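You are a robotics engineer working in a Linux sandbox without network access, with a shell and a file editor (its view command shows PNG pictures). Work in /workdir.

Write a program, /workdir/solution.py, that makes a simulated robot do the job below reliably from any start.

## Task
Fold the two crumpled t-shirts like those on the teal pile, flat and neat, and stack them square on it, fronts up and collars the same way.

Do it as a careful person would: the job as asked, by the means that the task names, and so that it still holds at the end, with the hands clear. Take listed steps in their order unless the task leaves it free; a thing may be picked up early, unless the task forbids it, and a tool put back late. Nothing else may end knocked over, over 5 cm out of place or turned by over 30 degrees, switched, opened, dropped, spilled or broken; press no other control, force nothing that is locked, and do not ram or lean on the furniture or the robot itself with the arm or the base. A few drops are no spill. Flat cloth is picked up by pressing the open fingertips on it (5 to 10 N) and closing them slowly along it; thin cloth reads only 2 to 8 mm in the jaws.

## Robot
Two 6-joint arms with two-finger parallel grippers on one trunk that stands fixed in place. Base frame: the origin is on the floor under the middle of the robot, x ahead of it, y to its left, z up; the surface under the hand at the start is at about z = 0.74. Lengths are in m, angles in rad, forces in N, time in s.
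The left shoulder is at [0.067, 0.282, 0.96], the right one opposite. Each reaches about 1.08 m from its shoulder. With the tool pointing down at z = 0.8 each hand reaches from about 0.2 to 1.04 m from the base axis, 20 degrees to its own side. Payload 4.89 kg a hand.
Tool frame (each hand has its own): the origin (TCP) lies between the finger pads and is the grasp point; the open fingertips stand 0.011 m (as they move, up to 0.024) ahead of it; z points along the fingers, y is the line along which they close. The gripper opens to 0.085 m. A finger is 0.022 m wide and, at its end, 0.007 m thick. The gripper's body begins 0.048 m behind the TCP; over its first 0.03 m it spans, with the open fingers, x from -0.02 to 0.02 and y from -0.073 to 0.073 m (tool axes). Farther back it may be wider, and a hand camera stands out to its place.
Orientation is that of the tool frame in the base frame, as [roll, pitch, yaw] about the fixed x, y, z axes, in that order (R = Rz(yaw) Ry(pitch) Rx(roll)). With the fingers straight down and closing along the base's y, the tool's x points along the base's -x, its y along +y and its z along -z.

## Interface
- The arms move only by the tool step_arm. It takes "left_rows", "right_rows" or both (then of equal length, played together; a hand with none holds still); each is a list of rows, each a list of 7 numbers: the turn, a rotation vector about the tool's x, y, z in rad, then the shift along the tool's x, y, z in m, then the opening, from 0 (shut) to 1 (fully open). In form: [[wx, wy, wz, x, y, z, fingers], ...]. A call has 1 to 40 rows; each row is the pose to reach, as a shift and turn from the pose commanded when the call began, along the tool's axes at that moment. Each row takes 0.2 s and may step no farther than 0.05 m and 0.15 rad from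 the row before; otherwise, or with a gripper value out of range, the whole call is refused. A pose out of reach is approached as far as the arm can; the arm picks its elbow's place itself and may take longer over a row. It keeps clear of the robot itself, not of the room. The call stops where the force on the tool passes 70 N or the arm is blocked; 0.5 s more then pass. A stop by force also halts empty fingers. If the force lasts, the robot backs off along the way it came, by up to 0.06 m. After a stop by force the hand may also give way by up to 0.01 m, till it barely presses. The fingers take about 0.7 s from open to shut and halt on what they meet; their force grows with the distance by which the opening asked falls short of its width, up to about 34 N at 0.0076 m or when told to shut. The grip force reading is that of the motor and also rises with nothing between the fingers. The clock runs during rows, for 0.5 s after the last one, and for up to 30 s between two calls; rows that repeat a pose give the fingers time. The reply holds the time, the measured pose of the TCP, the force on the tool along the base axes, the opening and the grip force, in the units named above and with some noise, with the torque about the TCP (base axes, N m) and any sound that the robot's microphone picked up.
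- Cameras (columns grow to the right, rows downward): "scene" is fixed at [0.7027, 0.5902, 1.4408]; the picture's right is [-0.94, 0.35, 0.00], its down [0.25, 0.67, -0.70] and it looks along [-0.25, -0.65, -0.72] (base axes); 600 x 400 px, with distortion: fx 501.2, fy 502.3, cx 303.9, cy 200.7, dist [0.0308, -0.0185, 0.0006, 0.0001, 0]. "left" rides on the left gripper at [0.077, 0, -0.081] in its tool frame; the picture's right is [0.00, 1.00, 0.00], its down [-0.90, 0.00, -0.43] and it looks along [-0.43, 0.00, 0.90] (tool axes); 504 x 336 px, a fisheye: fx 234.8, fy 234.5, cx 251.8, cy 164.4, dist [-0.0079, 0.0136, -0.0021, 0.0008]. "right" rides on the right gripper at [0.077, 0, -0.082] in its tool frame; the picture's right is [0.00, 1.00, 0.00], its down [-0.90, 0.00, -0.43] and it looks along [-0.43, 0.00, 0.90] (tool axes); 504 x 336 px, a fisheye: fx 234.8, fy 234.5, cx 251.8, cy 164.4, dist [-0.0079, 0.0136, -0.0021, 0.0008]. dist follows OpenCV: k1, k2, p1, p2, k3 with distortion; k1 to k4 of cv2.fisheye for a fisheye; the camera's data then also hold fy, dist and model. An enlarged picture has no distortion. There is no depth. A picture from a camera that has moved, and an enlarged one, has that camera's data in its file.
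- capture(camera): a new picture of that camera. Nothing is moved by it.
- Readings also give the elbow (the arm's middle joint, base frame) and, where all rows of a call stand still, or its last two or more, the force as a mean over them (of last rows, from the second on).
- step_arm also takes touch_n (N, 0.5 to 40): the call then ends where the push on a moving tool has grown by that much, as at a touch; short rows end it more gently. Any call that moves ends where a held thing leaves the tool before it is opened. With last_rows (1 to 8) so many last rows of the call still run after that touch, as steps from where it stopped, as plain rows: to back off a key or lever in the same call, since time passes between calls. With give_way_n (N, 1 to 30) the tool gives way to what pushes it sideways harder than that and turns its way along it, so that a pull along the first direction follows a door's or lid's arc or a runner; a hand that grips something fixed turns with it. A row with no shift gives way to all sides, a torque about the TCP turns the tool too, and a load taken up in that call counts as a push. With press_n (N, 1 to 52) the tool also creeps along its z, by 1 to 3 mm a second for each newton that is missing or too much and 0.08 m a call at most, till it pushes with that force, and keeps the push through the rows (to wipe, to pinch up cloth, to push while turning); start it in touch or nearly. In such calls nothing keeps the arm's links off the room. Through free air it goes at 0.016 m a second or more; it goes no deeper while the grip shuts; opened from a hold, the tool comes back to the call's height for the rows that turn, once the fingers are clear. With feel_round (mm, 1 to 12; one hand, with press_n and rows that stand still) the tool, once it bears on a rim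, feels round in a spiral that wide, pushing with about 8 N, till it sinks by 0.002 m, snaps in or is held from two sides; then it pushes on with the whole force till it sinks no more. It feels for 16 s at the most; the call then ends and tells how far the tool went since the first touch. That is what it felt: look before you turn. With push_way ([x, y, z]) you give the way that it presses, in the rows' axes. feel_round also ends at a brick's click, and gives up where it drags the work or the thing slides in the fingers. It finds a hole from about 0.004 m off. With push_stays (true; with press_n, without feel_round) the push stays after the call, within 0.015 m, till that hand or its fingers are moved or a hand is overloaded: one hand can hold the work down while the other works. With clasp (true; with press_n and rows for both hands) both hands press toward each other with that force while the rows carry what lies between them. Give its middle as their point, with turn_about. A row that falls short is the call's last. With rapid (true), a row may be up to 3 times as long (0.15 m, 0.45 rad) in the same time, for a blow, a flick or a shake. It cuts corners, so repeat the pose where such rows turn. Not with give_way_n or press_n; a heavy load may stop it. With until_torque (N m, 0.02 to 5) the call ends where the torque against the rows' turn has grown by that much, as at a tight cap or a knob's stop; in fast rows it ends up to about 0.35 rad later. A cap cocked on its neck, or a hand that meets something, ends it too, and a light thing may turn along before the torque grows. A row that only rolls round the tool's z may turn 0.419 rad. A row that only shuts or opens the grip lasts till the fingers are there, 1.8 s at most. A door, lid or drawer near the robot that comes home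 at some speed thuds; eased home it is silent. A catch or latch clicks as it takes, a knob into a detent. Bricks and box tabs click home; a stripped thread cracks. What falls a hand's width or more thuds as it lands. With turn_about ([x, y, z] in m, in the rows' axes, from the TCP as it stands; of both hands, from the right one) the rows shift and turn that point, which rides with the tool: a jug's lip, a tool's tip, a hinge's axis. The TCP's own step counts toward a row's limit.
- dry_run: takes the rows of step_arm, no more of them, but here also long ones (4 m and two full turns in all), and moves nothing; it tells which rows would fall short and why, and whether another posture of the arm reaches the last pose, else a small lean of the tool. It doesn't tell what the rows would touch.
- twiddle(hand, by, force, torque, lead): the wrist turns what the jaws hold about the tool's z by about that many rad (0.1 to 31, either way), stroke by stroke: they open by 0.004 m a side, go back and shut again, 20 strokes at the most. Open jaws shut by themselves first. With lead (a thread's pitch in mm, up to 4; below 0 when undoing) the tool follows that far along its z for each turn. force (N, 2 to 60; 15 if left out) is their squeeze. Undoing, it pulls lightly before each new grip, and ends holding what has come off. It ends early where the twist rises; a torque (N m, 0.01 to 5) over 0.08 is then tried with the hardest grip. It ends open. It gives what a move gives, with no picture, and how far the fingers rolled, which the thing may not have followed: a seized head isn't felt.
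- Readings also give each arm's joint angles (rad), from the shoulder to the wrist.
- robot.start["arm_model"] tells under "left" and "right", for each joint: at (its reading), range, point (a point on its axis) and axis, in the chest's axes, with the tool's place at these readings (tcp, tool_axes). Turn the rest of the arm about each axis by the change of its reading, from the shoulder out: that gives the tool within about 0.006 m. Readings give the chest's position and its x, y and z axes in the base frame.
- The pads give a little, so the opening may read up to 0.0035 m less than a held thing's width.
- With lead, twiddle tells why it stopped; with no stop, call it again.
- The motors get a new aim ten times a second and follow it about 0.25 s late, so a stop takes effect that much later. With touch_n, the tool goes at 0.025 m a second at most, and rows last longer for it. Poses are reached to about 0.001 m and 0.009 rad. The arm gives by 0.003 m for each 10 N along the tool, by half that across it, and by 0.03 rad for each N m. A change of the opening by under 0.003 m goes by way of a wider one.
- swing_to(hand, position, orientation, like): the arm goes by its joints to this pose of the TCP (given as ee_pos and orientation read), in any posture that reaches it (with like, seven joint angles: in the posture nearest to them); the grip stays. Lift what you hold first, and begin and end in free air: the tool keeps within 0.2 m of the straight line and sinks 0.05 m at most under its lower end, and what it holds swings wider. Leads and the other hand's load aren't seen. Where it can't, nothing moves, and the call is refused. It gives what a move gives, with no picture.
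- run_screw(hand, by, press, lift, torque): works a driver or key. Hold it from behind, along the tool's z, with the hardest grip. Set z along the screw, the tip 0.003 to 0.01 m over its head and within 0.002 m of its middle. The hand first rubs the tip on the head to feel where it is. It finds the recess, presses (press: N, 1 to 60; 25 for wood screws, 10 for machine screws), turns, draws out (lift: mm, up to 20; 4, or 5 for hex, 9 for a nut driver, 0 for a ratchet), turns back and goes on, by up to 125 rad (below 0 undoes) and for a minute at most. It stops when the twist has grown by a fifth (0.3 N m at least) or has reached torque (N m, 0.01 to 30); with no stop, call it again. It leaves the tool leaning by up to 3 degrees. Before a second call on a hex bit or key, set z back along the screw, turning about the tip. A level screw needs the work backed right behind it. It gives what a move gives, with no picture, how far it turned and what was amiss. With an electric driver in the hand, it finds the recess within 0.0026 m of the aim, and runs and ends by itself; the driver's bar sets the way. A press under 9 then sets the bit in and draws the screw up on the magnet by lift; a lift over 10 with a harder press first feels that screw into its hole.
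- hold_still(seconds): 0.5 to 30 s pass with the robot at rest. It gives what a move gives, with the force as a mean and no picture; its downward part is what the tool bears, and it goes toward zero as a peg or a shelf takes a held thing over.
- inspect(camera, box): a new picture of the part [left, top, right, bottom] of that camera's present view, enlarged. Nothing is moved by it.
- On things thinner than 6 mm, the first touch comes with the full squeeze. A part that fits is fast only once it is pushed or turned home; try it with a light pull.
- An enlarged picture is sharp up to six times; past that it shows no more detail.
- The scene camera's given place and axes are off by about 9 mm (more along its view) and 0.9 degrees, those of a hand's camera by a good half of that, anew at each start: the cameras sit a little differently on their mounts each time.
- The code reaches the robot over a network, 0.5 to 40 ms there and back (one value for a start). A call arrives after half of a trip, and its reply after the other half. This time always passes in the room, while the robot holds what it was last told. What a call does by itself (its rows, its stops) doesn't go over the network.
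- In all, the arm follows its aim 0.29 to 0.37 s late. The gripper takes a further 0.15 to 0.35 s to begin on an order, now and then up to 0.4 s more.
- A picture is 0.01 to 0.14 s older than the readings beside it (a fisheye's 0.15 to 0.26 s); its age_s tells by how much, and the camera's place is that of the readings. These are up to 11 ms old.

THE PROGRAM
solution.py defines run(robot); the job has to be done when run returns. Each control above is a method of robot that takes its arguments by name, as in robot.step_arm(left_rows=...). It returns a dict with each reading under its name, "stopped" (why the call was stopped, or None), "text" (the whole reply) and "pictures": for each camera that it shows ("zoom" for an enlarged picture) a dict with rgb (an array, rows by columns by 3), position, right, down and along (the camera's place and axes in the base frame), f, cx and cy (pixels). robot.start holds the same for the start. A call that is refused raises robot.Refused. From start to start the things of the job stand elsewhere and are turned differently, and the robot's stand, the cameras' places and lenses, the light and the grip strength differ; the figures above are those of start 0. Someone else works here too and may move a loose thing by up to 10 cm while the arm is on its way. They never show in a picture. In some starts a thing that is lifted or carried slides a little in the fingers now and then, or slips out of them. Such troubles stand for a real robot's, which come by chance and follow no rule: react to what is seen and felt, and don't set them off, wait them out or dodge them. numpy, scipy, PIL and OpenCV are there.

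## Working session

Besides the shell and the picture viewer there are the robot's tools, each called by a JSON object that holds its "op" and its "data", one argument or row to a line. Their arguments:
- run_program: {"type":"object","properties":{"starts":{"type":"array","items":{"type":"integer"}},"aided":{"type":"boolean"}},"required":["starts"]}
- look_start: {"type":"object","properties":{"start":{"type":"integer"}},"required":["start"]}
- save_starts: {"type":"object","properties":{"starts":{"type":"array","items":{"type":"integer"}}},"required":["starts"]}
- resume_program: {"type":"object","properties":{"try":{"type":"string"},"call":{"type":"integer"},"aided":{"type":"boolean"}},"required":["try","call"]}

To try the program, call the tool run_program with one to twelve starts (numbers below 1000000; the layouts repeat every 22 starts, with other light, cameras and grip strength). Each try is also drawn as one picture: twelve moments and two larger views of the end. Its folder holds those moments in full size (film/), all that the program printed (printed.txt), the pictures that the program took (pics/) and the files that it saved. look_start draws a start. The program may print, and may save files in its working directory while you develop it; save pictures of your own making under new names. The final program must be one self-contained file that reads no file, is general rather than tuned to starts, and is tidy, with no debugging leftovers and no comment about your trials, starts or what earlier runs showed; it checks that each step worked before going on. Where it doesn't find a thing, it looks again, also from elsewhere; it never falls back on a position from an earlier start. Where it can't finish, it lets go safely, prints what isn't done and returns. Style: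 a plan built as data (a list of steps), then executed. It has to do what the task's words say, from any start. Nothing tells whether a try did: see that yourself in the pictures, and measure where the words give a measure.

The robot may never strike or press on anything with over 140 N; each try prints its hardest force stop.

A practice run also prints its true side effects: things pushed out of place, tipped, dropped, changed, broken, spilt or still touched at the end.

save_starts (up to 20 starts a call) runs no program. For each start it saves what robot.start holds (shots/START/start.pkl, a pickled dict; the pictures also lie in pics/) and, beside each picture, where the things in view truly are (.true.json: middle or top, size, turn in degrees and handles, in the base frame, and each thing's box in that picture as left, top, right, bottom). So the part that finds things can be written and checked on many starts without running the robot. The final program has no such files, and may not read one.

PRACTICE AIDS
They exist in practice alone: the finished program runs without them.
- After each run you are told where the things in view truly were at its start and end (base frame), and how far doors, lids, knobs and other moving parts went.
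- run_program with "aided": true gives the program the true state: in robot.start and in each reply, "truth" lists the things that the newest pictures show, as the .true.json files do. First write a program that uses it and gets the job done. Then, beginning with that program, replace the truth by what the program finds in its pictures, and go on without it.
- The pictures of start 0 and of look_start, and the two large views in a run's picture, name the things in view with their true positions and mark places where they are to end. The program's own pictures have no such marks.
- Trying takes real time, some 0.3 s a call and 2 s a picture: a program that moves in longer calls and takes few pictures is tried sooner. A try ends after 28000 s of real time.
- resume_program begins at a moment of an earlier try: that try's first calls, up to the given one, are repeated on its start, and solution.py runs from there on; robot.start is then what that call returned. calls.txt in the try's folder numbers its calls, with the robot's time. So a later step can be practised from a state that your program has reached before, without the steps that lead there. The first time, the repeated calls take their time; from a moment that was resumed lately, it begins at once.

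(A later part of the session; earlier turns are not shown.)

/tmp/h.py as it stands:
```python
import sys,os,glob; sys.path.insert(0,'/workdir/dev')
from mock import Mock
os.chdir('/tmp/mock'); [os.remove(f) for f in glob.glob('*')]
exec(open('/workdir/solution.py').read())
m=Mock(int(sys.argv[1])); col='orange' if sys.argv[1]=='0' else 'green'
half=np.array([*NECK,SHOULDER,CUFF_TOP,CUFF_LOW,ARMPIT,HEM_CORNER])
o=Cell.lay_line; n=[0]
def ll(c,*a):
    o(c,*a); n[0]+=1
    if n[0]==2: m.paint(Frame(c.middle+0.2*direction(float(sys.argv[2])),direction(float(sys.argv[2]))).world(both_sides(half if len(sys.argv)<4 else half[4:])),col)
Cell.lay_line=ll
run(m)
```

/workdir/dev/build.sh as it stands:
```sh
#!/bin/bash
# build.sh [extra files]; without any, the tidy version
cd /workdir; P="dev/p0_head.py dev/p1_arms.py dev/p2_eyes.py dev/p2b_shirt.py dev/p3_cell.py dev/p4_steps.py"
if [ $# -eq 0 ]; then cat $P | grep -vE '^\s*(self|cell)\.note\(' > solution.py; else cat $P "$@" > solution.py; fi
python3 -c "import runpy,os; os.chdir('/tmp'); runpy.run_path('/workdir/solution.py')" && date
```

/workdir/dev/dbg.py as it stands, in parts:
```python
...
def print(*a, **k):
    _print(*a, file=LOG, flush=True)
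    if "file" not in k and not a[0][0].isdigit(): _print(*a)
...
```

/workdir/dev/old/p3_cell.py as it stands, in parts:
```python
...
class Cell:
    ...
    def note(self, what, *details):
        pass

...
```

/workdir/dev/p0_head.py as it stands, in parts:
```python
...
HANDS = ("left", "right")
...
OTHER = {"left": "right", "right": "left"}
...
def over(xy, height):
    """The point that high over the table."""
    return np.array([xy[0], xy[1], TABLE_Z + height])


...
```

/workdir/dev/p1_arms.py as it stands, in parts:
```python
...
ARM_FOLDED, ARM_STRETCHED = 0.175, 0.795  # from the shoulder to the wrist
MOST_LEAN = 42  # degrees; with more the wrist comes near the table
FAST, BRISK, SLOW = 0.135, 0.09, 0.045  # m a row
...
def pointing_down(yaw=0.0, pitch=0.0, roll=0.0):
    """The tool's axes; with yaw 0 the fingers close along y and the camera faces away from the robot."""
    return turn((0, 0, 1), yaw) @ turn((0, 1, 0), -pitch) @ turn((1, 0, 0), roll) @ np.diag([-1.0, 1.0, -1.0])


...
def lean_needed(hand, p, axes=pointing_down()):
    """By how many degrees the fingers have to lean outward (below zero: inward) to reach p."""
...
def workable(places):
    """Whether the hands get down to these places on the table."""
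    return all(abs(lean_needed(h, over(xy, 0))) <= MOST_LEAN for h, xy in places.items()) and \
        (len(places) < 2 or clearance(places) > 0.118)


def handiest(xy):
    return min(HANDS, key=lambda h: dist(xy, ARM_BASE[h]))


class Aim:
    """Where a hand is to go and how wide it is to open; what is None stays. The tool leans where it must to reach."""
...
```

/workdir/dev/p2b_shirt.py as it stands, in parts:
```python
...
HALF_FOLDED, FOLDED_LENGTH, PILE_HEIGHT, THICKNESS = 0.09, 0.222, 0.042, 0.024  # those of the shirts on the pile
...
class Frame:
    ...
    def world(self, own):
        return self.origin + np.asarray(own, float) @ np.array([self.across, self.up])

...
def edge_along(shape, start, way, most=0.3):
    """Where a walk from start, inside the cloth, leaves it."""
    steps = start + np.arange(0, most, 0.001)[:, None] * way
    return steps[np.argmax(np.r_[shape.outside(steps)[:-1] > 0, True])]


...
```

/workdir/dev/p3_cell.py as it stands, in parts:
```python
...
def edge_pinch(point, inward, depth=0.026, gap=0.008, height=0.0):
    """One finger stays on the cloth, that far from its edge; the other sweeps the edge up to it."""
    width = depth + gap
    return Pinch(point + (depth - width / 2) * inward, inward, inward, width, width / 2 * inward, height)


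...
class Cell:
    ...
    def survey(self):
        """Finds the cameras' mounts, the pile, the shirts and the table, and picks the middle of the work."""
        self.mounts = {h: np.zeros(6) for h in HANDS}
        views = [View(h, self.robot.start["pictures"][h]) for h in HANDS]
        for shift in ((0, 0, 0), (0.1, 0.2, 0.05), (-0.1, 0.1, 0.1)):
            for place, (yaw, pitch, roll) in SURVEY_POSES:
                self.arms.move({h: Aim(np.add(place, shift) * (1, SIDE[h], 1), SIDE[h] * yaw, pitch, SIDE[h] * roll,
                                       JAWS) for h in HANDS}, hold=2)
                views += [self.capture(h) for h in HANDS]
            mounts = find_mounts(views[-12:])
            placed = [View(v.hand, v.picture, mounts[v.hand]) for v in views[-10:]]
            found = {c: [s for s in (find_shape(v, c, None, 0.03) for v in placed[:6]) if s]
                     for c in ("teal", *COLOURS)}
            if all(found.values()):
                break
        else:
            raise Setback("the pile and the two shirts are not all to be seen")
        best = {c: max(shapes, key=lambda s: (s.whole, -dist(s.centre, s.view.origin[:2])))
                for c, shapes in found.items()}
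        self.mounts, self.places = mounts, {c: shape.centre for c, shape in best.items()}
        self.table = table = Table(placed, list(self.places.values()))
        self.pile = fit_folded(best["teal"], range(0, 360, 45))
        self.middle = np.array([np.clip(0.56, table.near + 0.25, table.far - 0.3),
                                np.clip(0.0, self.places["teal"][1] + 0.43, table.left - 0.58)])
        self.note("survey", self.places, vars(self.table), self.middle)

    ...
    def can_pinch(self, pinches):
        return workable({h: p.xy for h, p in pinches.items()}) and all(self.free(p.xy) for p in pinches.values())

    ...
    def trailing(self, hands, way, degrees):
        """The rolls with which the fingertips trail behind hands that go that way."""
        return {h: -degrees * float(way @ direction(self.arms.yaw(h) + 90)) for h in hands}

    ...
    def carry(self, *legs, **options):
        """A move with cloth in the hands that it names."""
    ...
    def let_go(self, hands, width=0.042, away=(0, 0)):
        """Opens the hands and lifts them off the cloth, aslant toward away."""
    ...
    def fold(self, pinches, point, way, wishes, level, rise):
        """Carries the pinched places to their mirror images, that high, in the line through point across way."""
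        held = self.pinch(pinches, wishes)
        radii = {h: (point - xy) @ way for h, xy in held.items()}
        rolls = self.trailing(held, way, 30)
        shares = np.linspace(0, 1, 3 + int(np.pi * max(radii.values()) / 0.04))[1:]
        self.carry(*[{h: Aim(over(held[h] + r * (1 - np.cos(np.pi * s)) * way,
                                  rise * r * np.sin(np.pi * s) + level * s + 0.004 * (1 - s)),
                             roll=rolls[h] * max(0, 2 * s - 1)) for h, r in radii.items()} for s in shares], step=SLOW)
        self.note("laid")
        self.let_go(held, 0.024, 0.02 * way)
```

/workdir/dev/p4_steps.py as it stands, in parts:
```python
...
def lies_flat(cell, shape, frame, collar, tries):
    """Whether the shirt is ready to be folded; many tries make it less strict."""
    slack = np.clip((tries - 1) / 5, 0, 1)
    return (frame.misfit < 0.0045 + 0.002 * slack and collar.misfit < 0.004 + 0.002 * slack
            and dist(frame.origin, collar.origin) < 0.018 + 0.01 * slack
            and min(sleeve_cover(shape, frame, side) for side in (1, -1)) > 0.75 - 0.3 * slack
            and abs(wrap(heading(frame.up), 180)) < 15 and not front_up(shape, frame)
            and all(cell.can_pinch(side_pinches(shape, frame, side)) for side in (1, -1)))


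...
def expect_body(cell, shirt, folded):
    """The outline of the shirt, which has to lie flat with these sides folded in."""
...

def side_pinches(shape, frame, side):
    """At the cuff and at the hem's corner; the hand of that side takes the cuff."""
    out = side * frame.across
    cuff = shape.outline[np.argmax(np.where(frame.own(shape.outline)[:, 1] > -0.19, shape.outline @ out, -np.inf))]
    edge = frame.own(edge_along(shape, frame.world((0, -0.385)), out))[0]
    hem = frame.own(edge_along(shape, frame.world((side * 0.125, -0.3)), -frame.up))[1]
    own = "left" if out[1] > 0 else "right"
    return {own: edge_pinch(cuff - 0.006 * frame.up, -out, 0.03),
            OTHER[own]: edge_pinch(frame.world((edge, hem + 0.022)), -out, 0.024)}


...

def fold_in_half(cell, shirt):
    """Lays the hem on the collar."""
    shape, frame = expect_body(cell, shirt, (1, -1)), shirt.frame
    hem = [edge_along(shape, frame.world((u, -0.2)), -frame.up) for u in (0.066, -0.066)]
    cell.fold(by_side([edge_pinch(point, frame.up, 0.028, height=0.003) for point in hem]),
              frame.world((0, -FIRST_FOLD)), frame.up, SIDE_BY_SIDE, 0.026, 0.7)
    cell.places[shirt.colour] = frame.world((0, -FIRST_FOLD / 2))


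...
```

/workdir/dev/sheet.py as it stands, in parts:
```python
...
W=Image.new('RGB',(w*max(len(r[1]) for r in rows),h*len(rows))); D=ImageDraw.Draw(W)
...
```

```bash
cd /workdir; python3 - <<'EOF'
import re
p='dev/p4_steps.py'; s=open(p).read()
old=s[s.index("def side_pinches"):s.index("def fold_in_half")]
new='''def side_holds(shape, frame, side):
    """At the hem's corner and at the cuff: with both hands at once where they have room, else one after the other."""
    out = side * frame.across
    cuff = shape.outline[np.argmax(np.where(frame.own(shape.outline)[:, 1] > -0.19, shape.outline @ out, -np.inf))]
    edge = frame.own(edge_along(shape, frame.world((0, -0.385)), out))[0]
    hem = frame.own(edge_along(shape, frame.world((side * 0.125, -0.3)), -frame.up))[1]
    own = "left" if out[1] > 0 else "right"
    pinches = {OTHER[own]: edge_pinch(frame.world((edge, hem + 0.022)), -out, 0.024),
               own: edge_pinch(cuff - 0.006 * frame.up, -out, 0.03)}
    starts = {h: p.xy for h, p in pinches.items()}
    ends = {h: xy - 2 * ((xy - frame.origin) @ out - HALF_FOLDED) * out for h, xy in starts.items()}
    if workable(starts) and workable(ends):
        return [pinches]
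    return [{handiest((starts[h] + ends[h]) / 2): p} for h, p in pinches.items()]


def fold_side(cell, shirt, side, folded):
    shape, frame = expect_body(cell, shirt, folded), shirt.frame
    for pinches in side_holds(shape, frame, side):
        cell.fold(pinches, frame.world((side * (HALF_FOLDED - 0.002), 0)), -side * frame.across,
                  dict.fromkeys(HANDS, 0), 0.018, 0.8)


'''
s=s.replace(old,new)
s=s.replace("and all(cell.can_pinch(side_pinches(shape, frame, side)) for side in (1, -1)))","and all(cell.can_pinch(pinches) for side in (1, -1) for pinches in side_holds(shape, frame, side)))")
open(p,'w').write(s)
p='dev/p1_arms.py'; s=open(p).read()
s=s.replace("MOST_LEAN = 42","MOST_LEAN = 38")
open(p,'w').write(s)
EOF
dev/build.sh dev/dbg.py; cat dev/h.py; for s in 13 18 14 9; do for u in 180 0; do echo "== $s $u"; python3 dev/h.py $s $u 2>&1 | tail -8; done; done
```

```text
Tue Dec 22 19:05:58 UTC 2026
import sys,os,glob; sys.path.insert(0,'/workdir/dev')
from mock import Mock
os.makedirs('/tmp/mock',exist_ok=True); os.chdir('/tmp/mock'); [os.remove(f) for f in glob.glob('*')]
exec(open('/workdir/solution.py').read())
m=Mock(int(sys.argv[1])); UP=direction(float(sys.argv[2])); G={}
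half=np.array([*NECK,SHOULDER,CUFF_TOP,CUFF_LOW,ARMPIT,(HALF_WIDTH,-LENGTH)]); cut=np.array([*NECK,(0.09,-0.03),(0.09,-LENGTH)])
def after(name, fn, cls=None):
    o = getattr(cls,name) if cls else globals()[name]
    def g(*a):
        r=o(*a); fn(*a); return r
    setattr(cls,name,g) if cls else globals().__setitem__(name,g)
F=lambda c: Frame(c.middle+0.212*UP,UP)
out=lambda l,r: np.vstack([r[::-1]*(-1,1),l])
after('draw_out',lambda c,sh,*a: m.paint(Frame(c.middle+0.2*direction(float(sys.argv[2])+30),direction(float(sys.argv[2])+30)).world(out(half,half)),sh.colour) or G.update(col=sh.colour))
after('spread',lambda c,*a: m.paint(F(c).world(out(half,half)),G['col']),Cell)
after('fold_side',lambda c,sh,side,folded: m.paint(F(c).world(out(cut,cut if folded else half)),sh.colour))
box=np.array([(0.09,0.02),(-0.09,0.02),(-0.09,-0.206),(0.09,-0.206)])
after('fold_in_half',lambda c,sh: m.paint(F(c).world(box),sh.colour))
after('turn_fold_away',lambda c,sh: UP[0]>0 and m.paint(Frame(c.middle-0.125*X,-X).world(box),sh.colour))
after('stack',lambda c,sh: m.paint(c.pile.world(out(*[np.array([*NECK,(0.09,-0.035),(0.09,-0.222)])]*2)),sh.colour))
_cs=check_stack
def check_stack(c,sh):
    try: _cs(c,sh)
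    except Undone: c.stacked.append((sh.colour,c.pile))
_mv=Arms.move
def mv(a,*l,**k):
    r=_mv(a,*l,**k); P={h:a.place(h) for h in HANDS}
    tilt={h:round(np.degrees(np.arccos(-a.axes(h)[2,2]))) for h in HANDS}; cl=clearance(P)
    if cl<0.125 or any(tilt[h]>40 for h in HANDS): print(f'   !! t={m.t:.0f} clearance {cl:.3f}',tilt,{h:P[h].round(2).tolist() for h in HANDS})
    return r
Arms.move=mv
_pl=make_plan
def make_plan(): return _pl()[:9]
run(m); _print('mock time',round(m.t))
== 13 180
the green shirt lies 4 mm and -0 degrees off the pile, and juts out by -8 mm
done
mock time 115
== 13 0
the green shirt lies 3 mm and -1 degrees off the pile, and juts out by -7 mm
done
mock time 119
== 18 180
   !! t=53 clearance 0.123 {'left': 36, 'right': 26} {'left': [0.92, 0.07, 0.87], 'right': [0.66, 0.15, 0.87]}
   !! t=82 clearance 0.132 {'left': 30, 'right': 45} {'left': [0.54, 0.16, 0.77], 'right': [0.54, 0.03, 0.77]}
   !! t=84 clearance 0.132 {'left': 30, 'right': 45} {'left': [0.51, 0.16, 0.88], 'right': [0.51, 0.03, 0.88]}
the green shirt lies 6 mm and -0 degrees off the pile, and juts out by -5 mm
done
mock time 107
== 18 0
the green shirt lies 6 mm and -0 degrees off the pile, and juts out by -5 mm
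done
mock time 112
== 14 180
   !! t=66 clearance 0.215 {'left': 0, 'right': 45} {'left': [0.66, 0.22, 0.74], 'right': [0.93, 0.14, 0.75]}
   !! t=71 clearance 0.160 {'left': 30, 'right': 41} {'left': [0.66, -0.02, 0.76], 'right': [0.93, 0.05, 0.76]}
   !! t=73 clearance 0.153 {'left': 30, 'right': 41} {'left': [0.66, -0.05, 0.87], 'right': [0.93, 0.02, 0.87]}
   !! t=84 clearance 0.132 {'left': 45, 'right': 45} {'left': [0.54, 0.06, 0.77], 'right': [0.54, -0.07, 0.77]}
   !! t=86 clearance 0.132 {'left': 45, 'right': 45} {'left': [0.51, 0.06, 0.88], 'right': [0.51, -0.07, 0.88]}
the green shirt lies 1 mm and 0 degrees off the pile, and juts out by -11 mm
done
mock time 108
== 14 0
the green shirt lies 1 mm and 0 degrees off the pile, and juts out by -11 mm
done
mock time 113
== 9 180
   !! t=51 clearance 0.163 {'left': 41, 'right': 30} {'left': [0.87, -0.05, 0.76], 'right': [0.6, 0.03, 0.76]}
   !! t=53 clearance 0.154 {'left': 41, 'right': 30} {'left': [0.87, -0.02, 0.87], 'right': [0.6, 0.06, 0.87]}
   !! t=62 clearance 0.170 {'left': 30, 'right': 41} {'left': [0.61, -0.02, 0.76], 'right': [0.88, 0.05, 0.76]}
   !! t=64 clearance 0.161 {'left': 30, 'right': 41} {'left': [0.61, -0.05, 0.87], 'right': [0.88, 0.02, 0.87]}
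the green shirt lies 6 mm and -0 degrees off the pile, and juts out by -5 mm
done
mock time 100
== 9 0
the green shirt lies 6 mm and 1 degrees off the pile, and juts out by -5 mm
done
mock time 113
```

```bash
cd /workdir; cat > /tmp/t.py <<'EOF'
exec(open('/workdir/dev/p0_head.py').read()+open('/workdir/dev/p1_arms.py').read())
for h,xy,yaw in (("right",(0.936,0.024),90),("left",(0.936,0.156),-90),("right",(0.92,-0.016),90),("right",(0.936,-0.066),90),("right",(0.92,-0.066),90),("right",(0.886,-0.066),90),("right",(0.836,0.124),90),("right",(0.90,-0.06),90),("right",(0.89,-0.1),90)):
    print(h,xy,[(a,round(lean_needed(h,over(xy,0),pointing_down(yaw,a)))) for a in (-35,-20,-10,0,10,20,35)])
EOF
python3 /tmp/t.py
```

```text
right (0.936, 0.024) [(-35, 49), (-20, 31), (-10, 24), (0, 18), (10, 14), (20, 10), (35, 6)]
left (0.936, 0.156) [(-35, 18), (-20, 10), (-10, 6), (0, 2), (10, 0), (20, 0), (35, 0)]
right (0.92, -0.016) [(-35, 34), (-20, 21), (-10, 15), (0, 10), (10, 6), (20, 3), (35, 0)]
right (0.936, -0.066) [(-35, 31), (-20, 19), (-10, 14), (0, 9), (10, 6), (20, 2), (35, 0)]
right (0.92, -0.066) [(-35, 26), (-20, 15), (-10, 10), (0, 6), (10, 2), (20, 0), (35, 0)]
right (0.886, -0.066) [(-35, 18), (-20, 8), (-10, 3), (0, 0), (10, 0), (20, 0), (35, 0)]
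right (0.836, 0.124) [(-35, 38), (-20, 23), (-10, 16), (0, 10), (10, 4), (20, 0), (35, 0)]
right (0.9, -0.06) [(-35, 22), (-20, 12), (-10, 7), (0, 2), (10, 0), (20, 0), (35, 0)]
right (0.89, -0.1) [(-35, 14), (-20, 5), (-10, 1), (0, 0), (10, 0), (20, 0), (35, 0)]
```

```bash
cd /workdir; python3 - <<'EOF'
p='dev/p3_cell.py'; s=open(p).read()
old=s[s.index("        rolls = self.trailing(held, way, 30)"):s.index('        self.note("laid")\n        self.let_go(held, 0.024')]
new='''        rolls, pitches = self.trailing(held, way, 30), {h: self.arms.angles[h][1] for h in held}
        shares = np.linspace(0, 1, 3 + int(np.pi * max(radii.values()) / 0.04))[1:]
        self.carry(*[{h: Aim(over(held[h] + r * (1 - np.cos(np.pi * s)) * way,
                                  rise * r * np.sin(np.pi * s) + level * s + 0.004 * (1 - s)),
                             pitch=pitches[h] * (1 - s), roll=rolls[h] * max(0, 2 * s - 1))
                      for h, r in radii.items()} for s in shares], step=SLOW)
'''
s=s.replace(old,new)
s=s.replace('self.places["teal"][1] + 0.43','self.places["teal"][1] + 0.41')
open(p,'w').write(s)
EOF
dev/build.sh dev/dbg.py; for s in 13 18 14 9; do for u in 180 0; do echo "== $s $u"; python3 dev/h.py $s $u 2>&1 | tail -8; done; done
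```

```text
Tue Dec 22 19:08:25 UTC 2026
== 13 180
the green shirt lies 3 mm and -1 degrees off the pile, and juts out by -7 mm
done
mock time 115
== 13 0
   !! t=52 clearance 0.121 {'left': 30, 'right': 30} {'left': [0.71, 0.14, 0.76], 'right': [0.44, 0.21, 0.76]}
the green shirt lies 3 mm and -1 degrees off the pile, and juts out by -7 mm
done
mock time 111
== 18 180
   !! t=98 clearance 0.130 {'left': 41, 'right': 0} {'left': [0.81, -0.27, 1.05], 'right': [0.81, -0.4, 1.05]}
the green shirt lies 6 mm and -1 degrees off the pile, and juts out by -5 mm
done
mock time 106
== 18 0
the green shirt lies 6 mm and -0 degrees off the pile, and juts out by -5 mm
done
mock time 112
== 14 180
   !! t=66 clearance 0.215 {'left': 0, 'right': 45} {'left': [0.66, 0.22, 0.74], 'right': [0.93, 0.14, 0.75]}
the green shirt lies 1 mm and -2 degrees off the pile, and juts out by -11 mm
done
mock time 108
== 14 0
the green shirt lies 1 mm and 0 degrees off the pile, and juts out by -11 mm
done
mock time 113
== 9 180
the green shirt lies 6 mm and -0 degrees off the pile, and juts out by -5 mm
done
mock time 100
== 9 0
the green shirt lies 6 mm and 1 degrees off the pile, and juts out by -5 mm
done
mock time 113
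```

{"op": "run_program", "data": {
  "starts": [0,3,5,9,13,18],
  "aided": true
}}

```text
start 0: the program ran to its end; ended at 445 s after 202 calls; force stops 0; side effects: none; picture: runs/013_start0/film.png
truly, at the start (base frame, m): orange t-shirt middle [0.715, 0.226, 0.774], its own corners (two of the hem, then the upper outer ends) [[0.632, 0.208, 0.742], [0.702, 0.229, 0.741], [0.765, 0.129, 0.741], [0.65, 0.287, 0.741]], the middle of its top edge [0.794, 0.212, 0.745], 19% lying open; green t-shirt middle [0.68, -0.065, 0.779], its own corners (two of the hem, then the upper outer ends) [[0.685, -0.111, 0.741], [0.655, -0.068, 0.742], [0.67, 0.021, 0.749], [0.743, -0.103, 0.741]], the middle of its top edge [0.659, -0.042, 0.813], 17% lying open; folded class t-shirt middle [0.48, -0.34, 0.771], turned -89.0 degrees; folded class t-shirt middle [0.49, -0.336, 0.75], turned -91.0 degrees
truly, at the end (base frame, m): orange t-shirt middle [0.531, 0.076, 0.748], its own corners (two of the hem, then the upper outer ends) [[0.685, 0.243, 0.742], [0.754, -0.045, 0.752], [0.475, -0.134, 0.741], [0.412, 0.29, 0.761]], the middle of its top edge [0.457, 0.062, 0.746], 75% lying open; green t-shirt middle [0.459, -0.341, 0.796], its own corners (two of the hem, then the upper outer ends) [[0.557, -0.251, 0.783], [0.564, -0.411, 0.786], [0.441, -0.409, 0.791], [0.476, -0.299, 0.795]], the middle of its top edge [0.571, -0.345, 0.783], 29% lying open; folded class t-shirt middle [0.48, -0.34, 0.771], turned -89.0 degrees; folded class t-shirt middle [0.49, -0.336, 0.75], turned -91.0 degrees
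the green shirt lies 8 mm and -1 degrees off the pile, and juts out by 14 mm
the time is up
not done: lay the second shirt flat; fold one side of the second shirt; fold the other side of the second shirt; fold the second shirt in half; turn the second shirt to suit the pile; lay the second shirt on the pile; check the second shirt on the pile

start 3: the program ran to its end; ended at 436 s after 212 calls; force stops 1, the hardest at 168 N; side effects: none; picture: runs/013_start3/film.png
truly, at the start (base frame, m): orange t-shirt middle [0.516, 0.194, 0.774], its own corners (two of the hem, then the upper outer ends) [[0.437, 0.164, 0.742], [0.504, 0.195, 0.741], [0.58, 0.105, 0.741], [0.444, 0.245, 0.741]], the middle of its top edge [0.597, 0.191, 0.745], 18% lying open; green t-shirt middle [0.59, -0.167, 0.778], its own corners (two of the hem, then the upper outer ends) [[0.583, -0.213, 0.741], [0.565, -0.162, 0.742], [0.603, -0.081, 0.749], [0.641, -0.22, 0.741]], the middle of its top edge [0.576, -0.139, 0.813], 16% lying open; folded class t-shirt middle [0.38, -0.44, 0.771], turned -89.0 degrees; folded class t-shirt middle [0.39, -0.436, 0.75], turned -91.0 degrees
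truly, at the end (base frame, m): orange t-shirt middle [0.487, 0.629, 0.767], its own corners (two of the hem, then the upper outer ends) [[0.486, 0.611, 0.749], [0.485, 0.637, 0.749], [0.58, 0.582, 0.741], [0.438, 0.593, 0.741]], the middle of its top edge [0.469, 0.662, 0.742], 20% lying open; green t-shirt middle [0.605, 0.047, 0.76], its own corners (two of the hem, then the upper outer ends) [[0.58, -0.162, 0.742], [0.675, -0.092, 0.743], [0.535, 0.109, 0.749], [0.607, 0.025, 0.741]], the middle of its top edge [0.565, 0.2, 0.761], 30% lying open; folded class t-shirt middle [0.38, -0.44, 0.771], turned -89.0 degrees; folded class t-shirt middle [0.39, -0.436, 0.75], turned -91.0 degrees
setback: stopped in row 15 (right hand): the arm was blocked; the commanded pose is now the measured one
setback: stopped in row 17 (left hand): the arm was blocked (hand on something outside); the commanded pose is now the measured one
setback: the sides are not straight
setback: the right hand got no cloth
setback: a hand did not get to the cloth
setback: stopped in row 15 (right hand): the arm was blocked; the commanded pose is now the measured one
setback: stopped in row 15 (left hand): the arm was blocked; the commanded pose is now the measured one
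the time is up
not done: lay the first shirt flat; fold one side of the first shirt; fold the other side of the first shirt; fold the first shirt in half; turn the first shirt to suit the pile; lay the first shirt on the pile; check the first shirt on the pile; lay the second shirt flat; fold one side of the second shirt; fold the other side of the second shirt; fold the second shirt in half; turn the second shirt to suit the pile; lay the second shirt on the pile; check the second shirt on the pile

start 5: the program ran to its end; ended at 438 s after 200 calls; force stops 0; side effects: pressed on wally- with the arm or base; picture: runs/013_start5/film.png
truly, at the start (base frame, m): orange t-shirt middle [0.583, 0.074, 0.774], its own corners (two of the hem, then the upper outer ends) [[0.499, 0.078, 0.742], [0.572, 0.08, 0.741], [0.607, -0.033, 0.741], [0.537, 0.149, 0.741]], the middle of its top edge [0.657, 0.04, 0.745], 18% lying open; green t-shirt middle [0.495, -0.251, 0.778], its own corners (two of the hem, then the upper outer ends) [[0.477, -0.294, 0.741], [0.472, -0.241, 0.742], [0.528, -0.171, 0.749], [0.532, -0.314, 0.741]], the middle of its top edge [0.488, -0.22, 0.813], 17% lying open
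truly, at the end (base frame, m): orange t-shirt middle [0.485, 0.52, 0.77], its own corners (two of the hem, then the upper outer ends) [[0.463, 0.505, 0.743], [0.5, 0.542, 0.758], [0.528, 0.422, 0.741], [0.421, 0.491, 0.741]], the middle of its top edge [0.495, 0.515, 0.741], 17% lying open; green t-shirt middle [0.57, 0.003, 0.747], its own corners (two of the hem, then the upper outer ends) [[0.36, -0.145, 0.763], [0.348, 0.152, 0.749], [0.65, 0.195, 0.741], [0.66, -0.181, 0.741]], the middle of its top edge [0.698, 0.009, 0.743], 85% lying open; folded class t-shirt middle [0.38, -0.54, 0.771], turned -89.0 degrees; folded class t-shirt middle [0.39, -0.535, 0.75], turned -91.0 degrees
setback: stopped in row 17 (right hand): the arm was blocked (hand on something outside); the commanded pose is now the measured one
setback: the sides are not straight
setback: stopped in row 15 (right hand): the arm was blocked (hand on something outside); the commanded pose is now the measured one
setback: stopped in row 15 (right hand): the arm was blocked (hand on something outside); the commanded pose is now the measured one
the time is up
not done: lay the first shirt flat; fold one side of the first shirt; fold the other side of the first shirt; fold the first shirt in half; turn the first shirt to suit the pile; lay the first shirt on the pile; check the first shirt on the pile; lay the second shirt flat; fold one side of the second shirt; fold the other side of the second shirt; fold the second shirt in half; turn the second shirt to suit the pile; lay the second shirt on the pile; check the second shirt on the pile

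start 9: the program ran to its end; ended at 440 s after 198 calls; force stops 0; side effects: none; picture: runs/013_start9/film.png
truly, at the start (base frame, m): orange t-shirt middle [0.828, 0.02, 0.774], its own corners (two of the hem, then the upper outer ends) [[0.749, -0.012, 0.742], [0.815, 0.02, 0.741], [0.894, -0.068, 0.741], [0.754, 0.069, 0.741]], the middle of its top edge [0.909, 0.019, 0.745], 18% lying open; green t-shirt middle [0.764, -0.281, 0.778], its own corners (two of the hem, then the upper outer ends) [[0.752, -0.326, 0.741], [0.739, -0.275, 0.742], [0.785, -0.198, 0.749], [0.809, -0.339, 0.741]], the middle of its top edge [0.752, -0.252, 0.813], 17% lying open
truly, at the end (base frame, m): orange t-shirt middle [0.739, 0.466, 0.769], its own corners (two of the hem, then the upper outer ends) [[0.728, 0.449, 0.742], [0.755, 0.472, 0.752], [0.801, 0.397, 0.741], [0.67, 0.441, 0.741]], the middle of its top edge [0.712, 0.501, 0.742], 18% lying open; green t-shirt middle [0.577, 0.011, 0.746], its own corners (two of the hem, then the upper outer ends) [[0.769, 0.194, 0.742], [0.786, -0.124, 0.743], [0.482, -0.248, 0.752], [0.509, 0.23, 0.746]], the middle of its top edge [0.56, -0.005, 0.746], 73% lying open; folded class t-shirt middle [0.63, -0.59, 0.771], turned -89.0 degrees; folded class t-shirt middle [0.64, -0.586, 0.75], turned -91.0 degrees
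setback: a hand did not get to the cloth
setback: a hand did not get to the cloth
setback: a hand did not get to the cloth
the time is up
not done: lay the first shirt flat; fold one side of the first shirt; fold the other side of the first shirt; fold the first shirt in half; turn the first shirt to suit the pile; lay the first shirt on the pile; check the first shirt on the pile; lay the second shirt flat; fold one side of the second shirt; fold the other side of the second shirt; fold the second shirt in half; turn the second shirt to suit the pile; lay the second shirt on the pile; check the second shirt on the pile

start 13: the program ran to its end; ended at 433 s after 198 calls; force stops 1, the hardest at 80 N; side effects: none; picture: runs/013_start13/film.png
truly, at the start (base frame, m): orange t-shirt middle [0.78, 0.391, 0.774], its own corners (two of the hem, then the upper outer ends) [[0.706, 0.349, 0.742], [0.767, 0.39, 0.741], [0.857, 0.313, 0.741], [0.7, 0.43, 0.741]], the middle of its top edge [0.86, 0.402, 0.745], 19% lying open; green t-shirt middle [0.805, 0.034, 0.779], its own corners (two of the hem, then the upper outer ends) [[0.817, -0.011, 0.741], [0.78, 0.028, 0.742], [0.782, 0.117, 0.749], [0.873, 0.005, 0.741]], the middle of its top edge [0.78, 0.053, 0.813], 17% lying open; folded class t-shirt middle [0.58, -0.24, 0.771], turned -89.0 degrees; folded class t-shirt middle [0.59, -0.236, 0.75], turned -91.0 degrees
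truly, at the end (base frame, m): orange t-shirt middle [0.504, 0.206, 0.746], its own corners (two of the hem, then the upper outer ends) [[0.575, 0.168, 0.742], [0.394, -0.045, 0.742], [0.698, 0.09, 0.746], [0.405, 0.463, 0.744]], the middle of its top edge [0.605, 0.333, 0.742], 63% lying open; green t-shirt middle [0.556, -0.243, 0.796], its own corners (two of the hem, then the upper outer ends) [[0.67, -0.177, 0.783], [0.637, -0.313, 0.794], [0.555, -0.191, 0.797], [0.585, -0.29, 0.79]], the middle of its top edge [0.671, -0.221, 0.783], 28% lying open; folded class t-shirt middle [0.58, -0.24, 0.771], turned -89.0 degrees; folded class t-shirt middle [0.59, -0.236, 0.75], turned -91.0 degrees
the green shirt lies 11 mm and 2 degrees off the pile, and juts out by 13 mm
the time is up
not done: lay the second shirt flat; fold one side of the second shirt; fold the other side of the second shirt; fold the second shirt in half; turn the second shirt to suit the pile; lay the second shirt on the pile; check the second shirt on the pile

start 18: the program ran to its end; ended at 459 s after 206 calls; force stops 0; side effects: none; picture: runs/013_start18/film.png
truly, at the start (base frame, m): orange t-shirt middle [0.862, 0.294, 0.774], its own corners (two of the hem, then the upper outer ends) [[0.779, 0.311, 0.742], [0.852, 0.301, 0.741], [0.869, 0.185, 0.741], [0.828, 0.376, 0.741]], the middle of its top edge [0.93, 0.249, 0.745], 18% lying open; green t-shirt middle [0.897, -0.099, 0.778], its own corners (two of the hem, then the upper outer ends) [[0.893, -0.145, 0.741], [0.871, -0.096, 0.742], [0.904, -0.013, 0.749], [0.951, -0.148, 0.741]], the middle of its top edge [0.88, -0.072, 0.813], 17% lying open; folded class t-shirt middle [0.68,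 -0.34, 0.771], turned -89.0 degrees; folded class t-shirt middle [0.69, -0.336, 0.75], turned -91.0 degrees
truly, at the end (base frame, m): orange t-shirt middle [0.787, 0.732, 0.769], its own corners (two of the hem, then the upper outer ends) [[0.714, 0.699, 0.742], [0.774, 0.706, 0.741], [0.853, 0.661, 0.741], [0.721, 0.761, 0.741]], the middle of its top edge [0.812, 0.77, 0.741], 21% lying open; green t-shirt middle [0.728, 0.09, 0.748], its own corners (two of the hem, then the upper outer ends) [[0.933, 0.127, 0.754], [0.91, 0.05, 0.756], [0.655, 0.149, 0.754], [0.647, 0.052, 0.766]], the middle of its top edge [0.532, 0.094, 0.742], 54% lying open; folded class t-shirt middle [0.68, -0.34, 0.771], turned -89.0 degrees; folded class t-shirt middle [0.69, -0.336, 0.75], turned -91.0 degrees
setback: the left hand got no cloth
setback: the cloth has slipped from a hand
setback: the sides are not straight
the time is up
not done: fold the first shirt in half; turn the first shirt to suit the pile; lay the first shirt on the pile; check the first shirt on the pile; lay the second shirt flat; fold one side of the second shirt; fold the other side of the second shirt; fold the second shirt in half; turn the second shirt to suit the pile; lay the second shirt on the pile; check the second shirt on the pile
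```

```bash
cd /workdir; ls runs/ | tail -8; cat dev/lg.py dev/sheet.py; for s in 0 3 5 9 13 18; do echo == $s; grep -E "^[0-9]+ s:|setback|move " runs/013_start$s/log.txt | sed -E 's/ \|l.*//' | cut -c1-90 | tr '\n' ';' | sed -E 's/\[c([0-9]+) ([0-9]+)s\/[0-9]+\] move/c\1@\2/g'; echo; tail -2 runs/013_start$s/log.txt | cut -c1-60; done
```

```text
011_start0
012_start0
013_start0
013_start13
013_start18
013_start3
013_start5
013_start9
import sys,re
# lg.py run first last : compact log
for l in open(f'/workdir/runs/{sys.argv[1]}/log.txt'):
    m=re.match(r'\[c(\d+) ',l)
    if not m: continue
    n=int(m.group(1))
    if len(sys.argv)>2 and not int(sys.argv[2])<=n<=int(sys.argv[3]): continue
    if len(sys.argv)>4 and not re.search(sys.argv[4],l): continue
    l=re.sub(r'np\.float64|array|stopped in|the force on the tool changed by as much','',l.rstrip())
    l=re.sub(r'\|[lr] \[[^\]]*, 0\.(3[56]\d?)\] F\[[^\]]*\] o\S+','',l)
    if re.search(r'\] (look|draw) ',l): l=l.split(' [[')[0]
    if re.search(r'\] (collars|measure|shoulders|width|pile|variant|survey|see|why)',l): l=l.split(' |')[0]
    print(re.sub(r' +',' ',l).replace(', ',',').replace('0.','.')[:300])
import sys,glob
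from PIL import Image, ImageDraw
# usage: sheet.py run_prefix [scale] [first] [last]
pre=sys.argv[1]; sc=float(sys.argv[2]) if len(sys.argv)>2 else 0.75
a=int(sys.argv[3]) if len(sys.argv)>3 else 0; b=int(sys.argv[4]) if len(sys.argv)>4 else 999
w,h=int(320*sc),int(300*sc); per=2000//w
rows=[]
for d in sorted(glob.glob(f'runs/{pre}*')):
    fs=sorted(glob.glob(d+'/o[0-9]*.png'))[a:b]
    for i in range(0,len(fs),per): rows.append((d,fs[i:i+per]))
W=Image.new('RGB',(w*max(len(r[1]) for r in rows),h*len(rows))); D=ImageDraw.Draw(W)
for j,(d,fs) in enumerate(rows):
    for i,f in enumerate(fs):
        W.paste(Image.open(f).resize((w,h),Image.LANCZOS),(i*w,j*h)); t=d.split('_')[-1].replace('start','s')+' '+f.split('/')[-1][:-4]
        D.rectangle([i*w,j*h,i*w+6*len(t)+4,j*h+11],fill=0); D.text((i*w+2,j*h),t,fill=(255,255,0))
W.save('m.png'); print(W.size)
== 0
0 s: find the pile and the shirts;9 s: put the second shirt aside;28 s: lay the first shirt flat;c22@30 line ;c28@44 line ;c34@58 ends ;c42@78 shoulders ;c50@100 shoulders ;c58@117 shoulders ;c66@135 hem ;153 s: fold one side of the first shirt;163 s: fold the other side of the first shirt;175 s: fold the first shirt in half;190 s: turn the first shirt to suit the pile;202 s: lay the first shirt on the pile;223 s: check the first shirt on the pile;226 s: lay the second shirt flat;c111@228 line ;c117@242 line ;c123@258 line ;c129@272 ends ;c137@291 line ;c143@305 ends ;c151@323 line ;c157@338 ends ;c165@356 line ;c171@370 ends ;c179@389 line ;c185@403 ends ;c193@422 shoulders ;
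the time is up
not done: lay the second shirt flat; fold one side of the se
== 3
0 s: find the pile and the shirts;9 s: put the second shirt aside;31 s: lay the first shirt flat;c22@32 line ;c28@47 line ;c34@61 ends ;c42@79 shoulders ;setback: stopped in row 15 (right hand): the arm was blocked; the commanded pose is now th;95 s: lay the first shirt flat;100 s: fold one side of the first shirt;110 s: fold the other side of the first shirt;124 s: fold the first shirt in half;setback: stopped in row 17 (left hand): the arm was blocked (hand on something outside); t;144 s: fold the first shirt in half;setback: the sides are not straight;150 s: lay the first shirt flat;c79@153 line ;c89@172 line ;c103@200 ends ;setback: the right hand got no cloth;219 s: lay the first shirt flat;c114@223 line ;c124@241 line ;setback: a hand did not get to the cloth;243 s: lay the first shirt flat;c129@246 line ;c135@260 ends ;c143@279 hem ;setback: stopped in row 15 (right hand): the arm was blocked; the commanded pose is now th;296 s: lay the first shirt flat;c152@298 shoulders ;c160@316 hem ;setback: stopped in row 15 (left hand): the arm was blocked; the commanded pose is now the;333 s: lay the first shirt flat;c169@335 shoulders ;c177@356 shoulders ;c185@373 shoulders ;c193@391 line ;c199@406 line ;c205@420 line ;
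the time is up
not done: lay the first shirt flat; fold one side of the fir
== 5
0 s: find the pile and the shirts;9 s: put the second shirt aside;29 s: lay the first shirt flat;c22@31 line ;c28@45 line ;c34@59 ends ;c42@77 shoulders ;c50@96 shoulders ;c58@114 shoulders ;c66@132 hem ;152 s: fold one side of the first shirt;164 s: fold the other side of the first shirt;178 s: fold the first shirt in half;setback: stopped in row 17 (right hand): the arm was blocked (hand on something outside); ;193 s: fold the first shirt in half;setback: the sides are not straight;195 s: lay the first shirt flat;c95@197 line ;c101@211 line ;c107@226 line ;c113@240 ends ;c121@258 hem ;setback: stopped in row 15 (right hand): the arm was blocked (hand on something outside); ;275 s: lay the first shirt flat;c132@279 line ;c138@294 ends ;c146@312 line ;c152@326 ends ;c160@346 line ;c166@359 ends ;c174@377 hem ;setback: stopped in row 15 (right hand): the arm was blocked (hand on something outside); ;398 s: lay the first shirt flat;c183@400 hem ;c191@417 shoulders ;
the time is up
not done: lay the first shirt flat; fold one side of the fir
== 9
0 s: find the pile and the shirts;9 s: put the second shirt aside;31 s: lay the first shirt flat;c22@33 line ;c28@47 line ;c34@61 ends ;c42@79 shoulders ;c50@100 shoulders ;c58@117 shoulders ;c66@138 hem ;c74@156 shoulders ;c82@174 shoulders ;c90@192 line ;c96@206 line ;c102@222 ends ;c110@240 line ;c116@255 ends ;c124@273 hem ;296 s: fold one side of the first shirt;308 s: fold the other side of the first shirt;setback: a hand did not get to the cloth;312 s: fold the other side of the first shirt;setback: a hand did not get to the cloth;318 s: fold the other side of the first shirt;setback: a hand did not get to the cloth;322 s: lay the first shirt flat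;c149@324 line ;c155@340 line ;c161@354 ends ;c169@372 line ;c175@386 ends ;c183@405 line ;c189@419 ends ;
the time is up
not done: lay the first shirt flat; fold one side of the fir
== 13
0 s: find the pile and the shirts;10 s: put the second shirt aside;29 s: lay the first shirt flat;c22@31 line ;c28@47 line ;c34@62 ends ;c42@79 line ;c48@94 line ;c54@107 line ;c60@122 line ;c66@138 line ;c72@153 ends ;c80@171 line ;c86@186 ends ;c94@203 hem ;c102@222 shoulders ;c110@239 hem ;c118@257 shoulders ;c126@275 shoulders ;295 s: fold one side of the first shirt;315 s: fold the other side of the first shirt;328 s: fold the first shirt in half;342 s: turn the first shirt to suit the pile;355 s: lay the first shirt on the pile;378 s: check the first shirt on the pile;380 s: lay the second shirt flat;c177@382 line ;c183@397 line ;c189@412 ends ;
the time is up
not done: lay the second shirt flat; fold one side of the se
== 18
0 s: find the pile and the shirts;9 s: put the second shirt aside;28 s: lay the first shirt flat;c22@30 line ;c28@44 line ;c34@59 ends ;c42@78 line ;c48@91 ends ;c56@109 hem ;setback: the left hand got no cloth;126 s: lay the first shirt flat;c65@128 hem ;c75@153 line ;c81@166 ends ;c89@184 hem ;c97@206 shoulders ;c105@225 shoulders ;c113@242 shoulders ;c121@259 hem ;c129@282 shoulders ;c137@299 line ;c143@315 ends ;c151@333 shoulders ;setback: the cloth has slipped from a hand;350 s: lay the first shirt flat;c161@355 line ;c167@369 shoulders ;c175@389 shoulders ;408 s: fold one side of the first shirt;429 s: fold the other side of the first shirt;455 s: fold the first shirt in half;setback: the sides are not straight;
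the time is up
not done: fold the first shirt in half; turn the first shirt
```

```bash
cd /workdir; for s in 0 3 5 9 13 18; do grep -E "^\[c" runs/013_start$s/log.txt | tail -1 | cut -c1-40; done; ls -la --time-style=full-iso runs/013_start0 | head -8; python3 dev/sheet.py 013_start0 0.62; cp m.png m2.png; python3 dev/sheet.py 013_start13 0.62
```

```text
[c201 442s/7526] see collar 0.0076 hem N
[c211 434s/7790] see collar None hem Non
[c199 436s/7281] see collar 0.0069 hem (
[c197 436s/6921] see collar 0.0101 hem (
[c197 431s/7348] see collar 0.0028 hem N
[c205 457s/7145] body [0.523 0.097] 179.
total 19300
drwxr-xr-x  4 agent agent    4096 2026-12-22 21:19:39.552334775 +0000 .
drwxr-xr-x 43 agent agent    4096 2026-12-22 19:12:35.602903249 +0000 ..
-rw-r--r--  1 agent agent     818 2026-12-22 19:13:57.970426199 +0000 c01.pkl
-rw-r--r--  1 agent agent     818 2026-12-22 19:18:49.735798714 +0000 c02.pkl
-rw-r--r--  1 agent agent     818 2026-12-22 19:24:45.138262766 +0000 c03.pkl
-rw-r--r--  1 agent agent     818 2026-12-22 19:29:05.159948922 +0000 c04.pkl
-rw-r--r--  1 agent agent     818 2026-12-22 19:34:46.998843457 +0000 c05.pkl
(1980, 558)
(1980, 558)
```

View /workdir/m2.png

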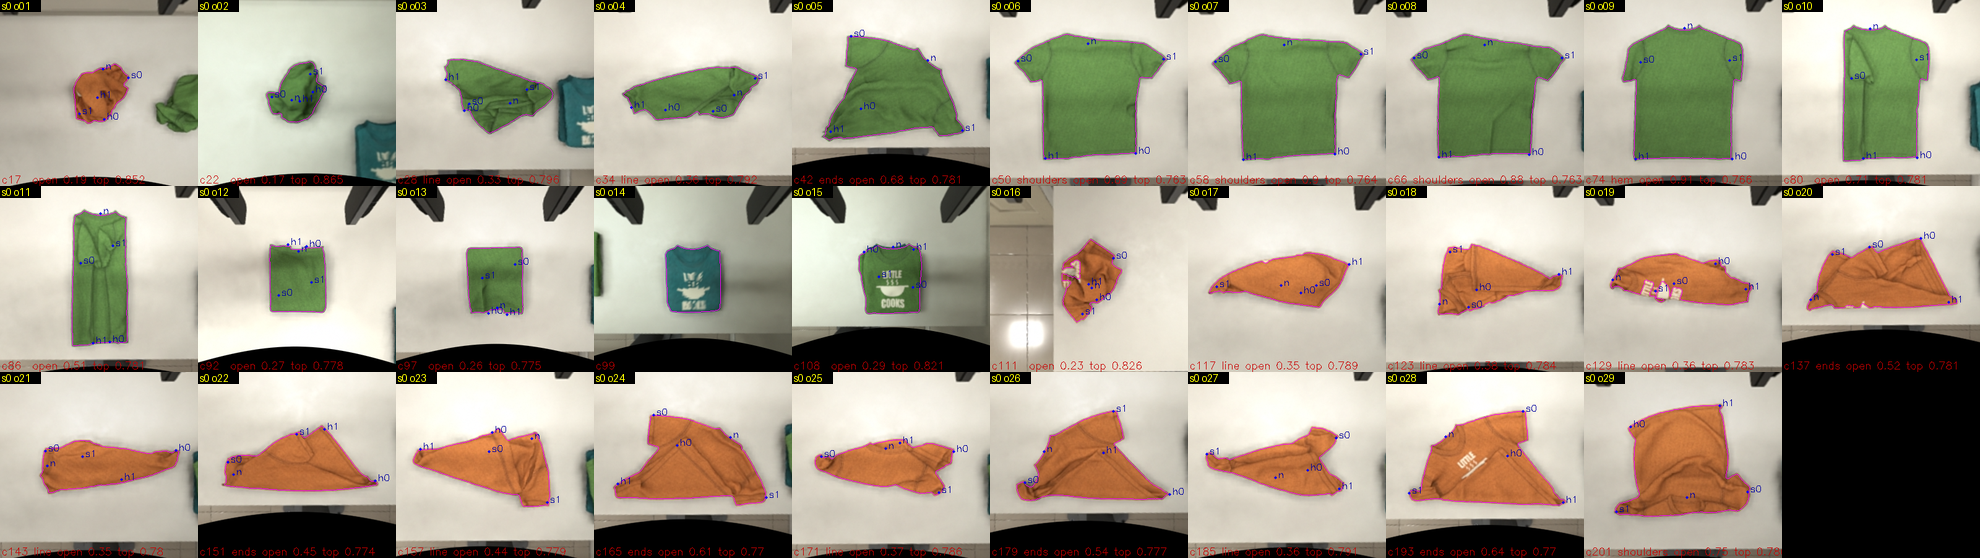

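View /workdir/m.png

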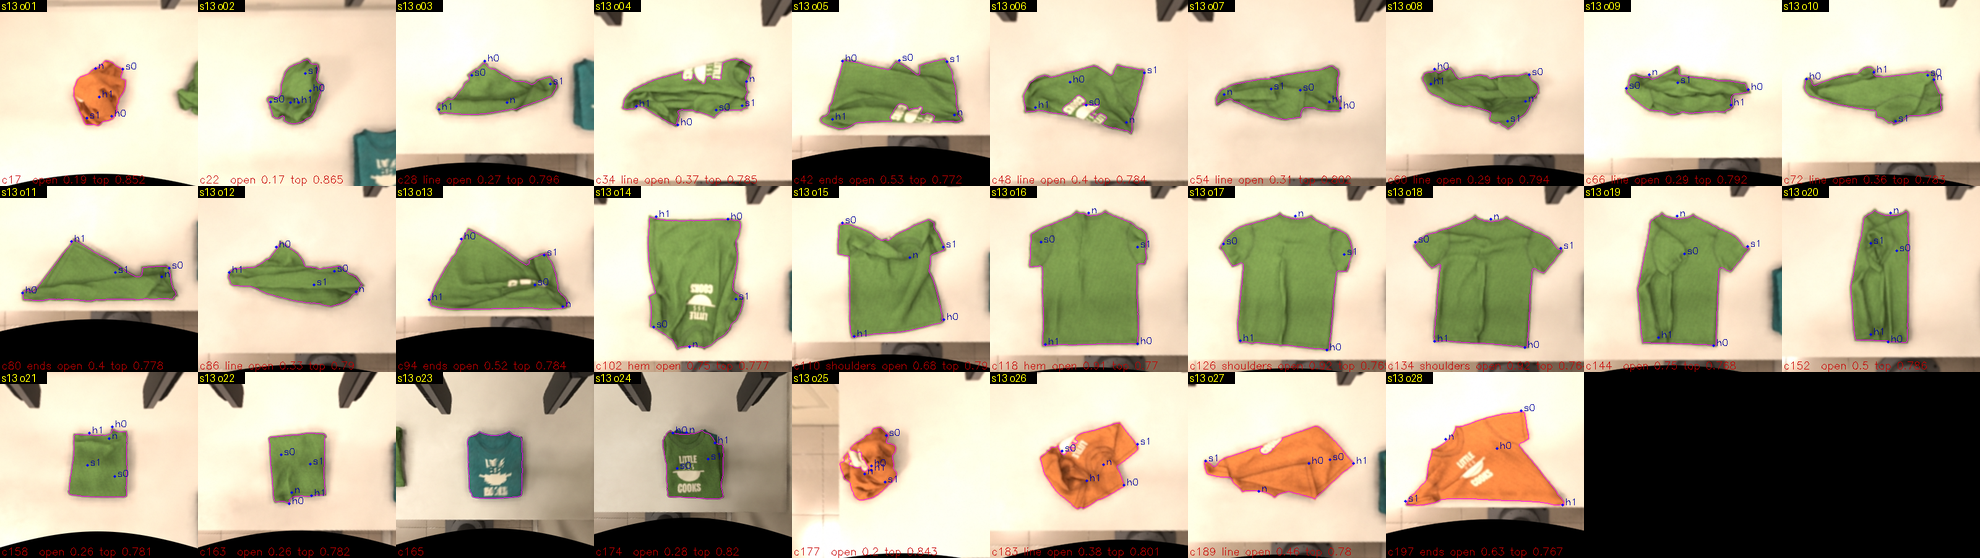

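```bash
cd /workdir; nproc; python3 dev/sheet.py 013_start3 0.62; cp m.png m2.png; python3 dev/sheet.py 013_start5 0.62; python3 -c "
from PIL import Image
a=Image.open('m2.png');b=Image.open('m.png');W=Image.new('RGB',(1980,a.height+b.height));W.paste(a,(0,0));W.paste(b,(0,a.height));W.save('m3.png')"; python3 dev/sheet.py 013_start9 0.62; cp m.png m2.png; python3 dev/sheet.py 013_start18 0.62; python3 -c "
from PIL import Image
a=Image.open('m2.png');b=Image.open('m.png');W=Image.new('RGB',(1980,a.height+b.height));W.paste(a,(0,0));W.paste(b,(0,a.height));W.save('m2.png')"
```

```text
2
(1980, 558)
(1980, 558)
(1980, 558)
(1980, 558)
```

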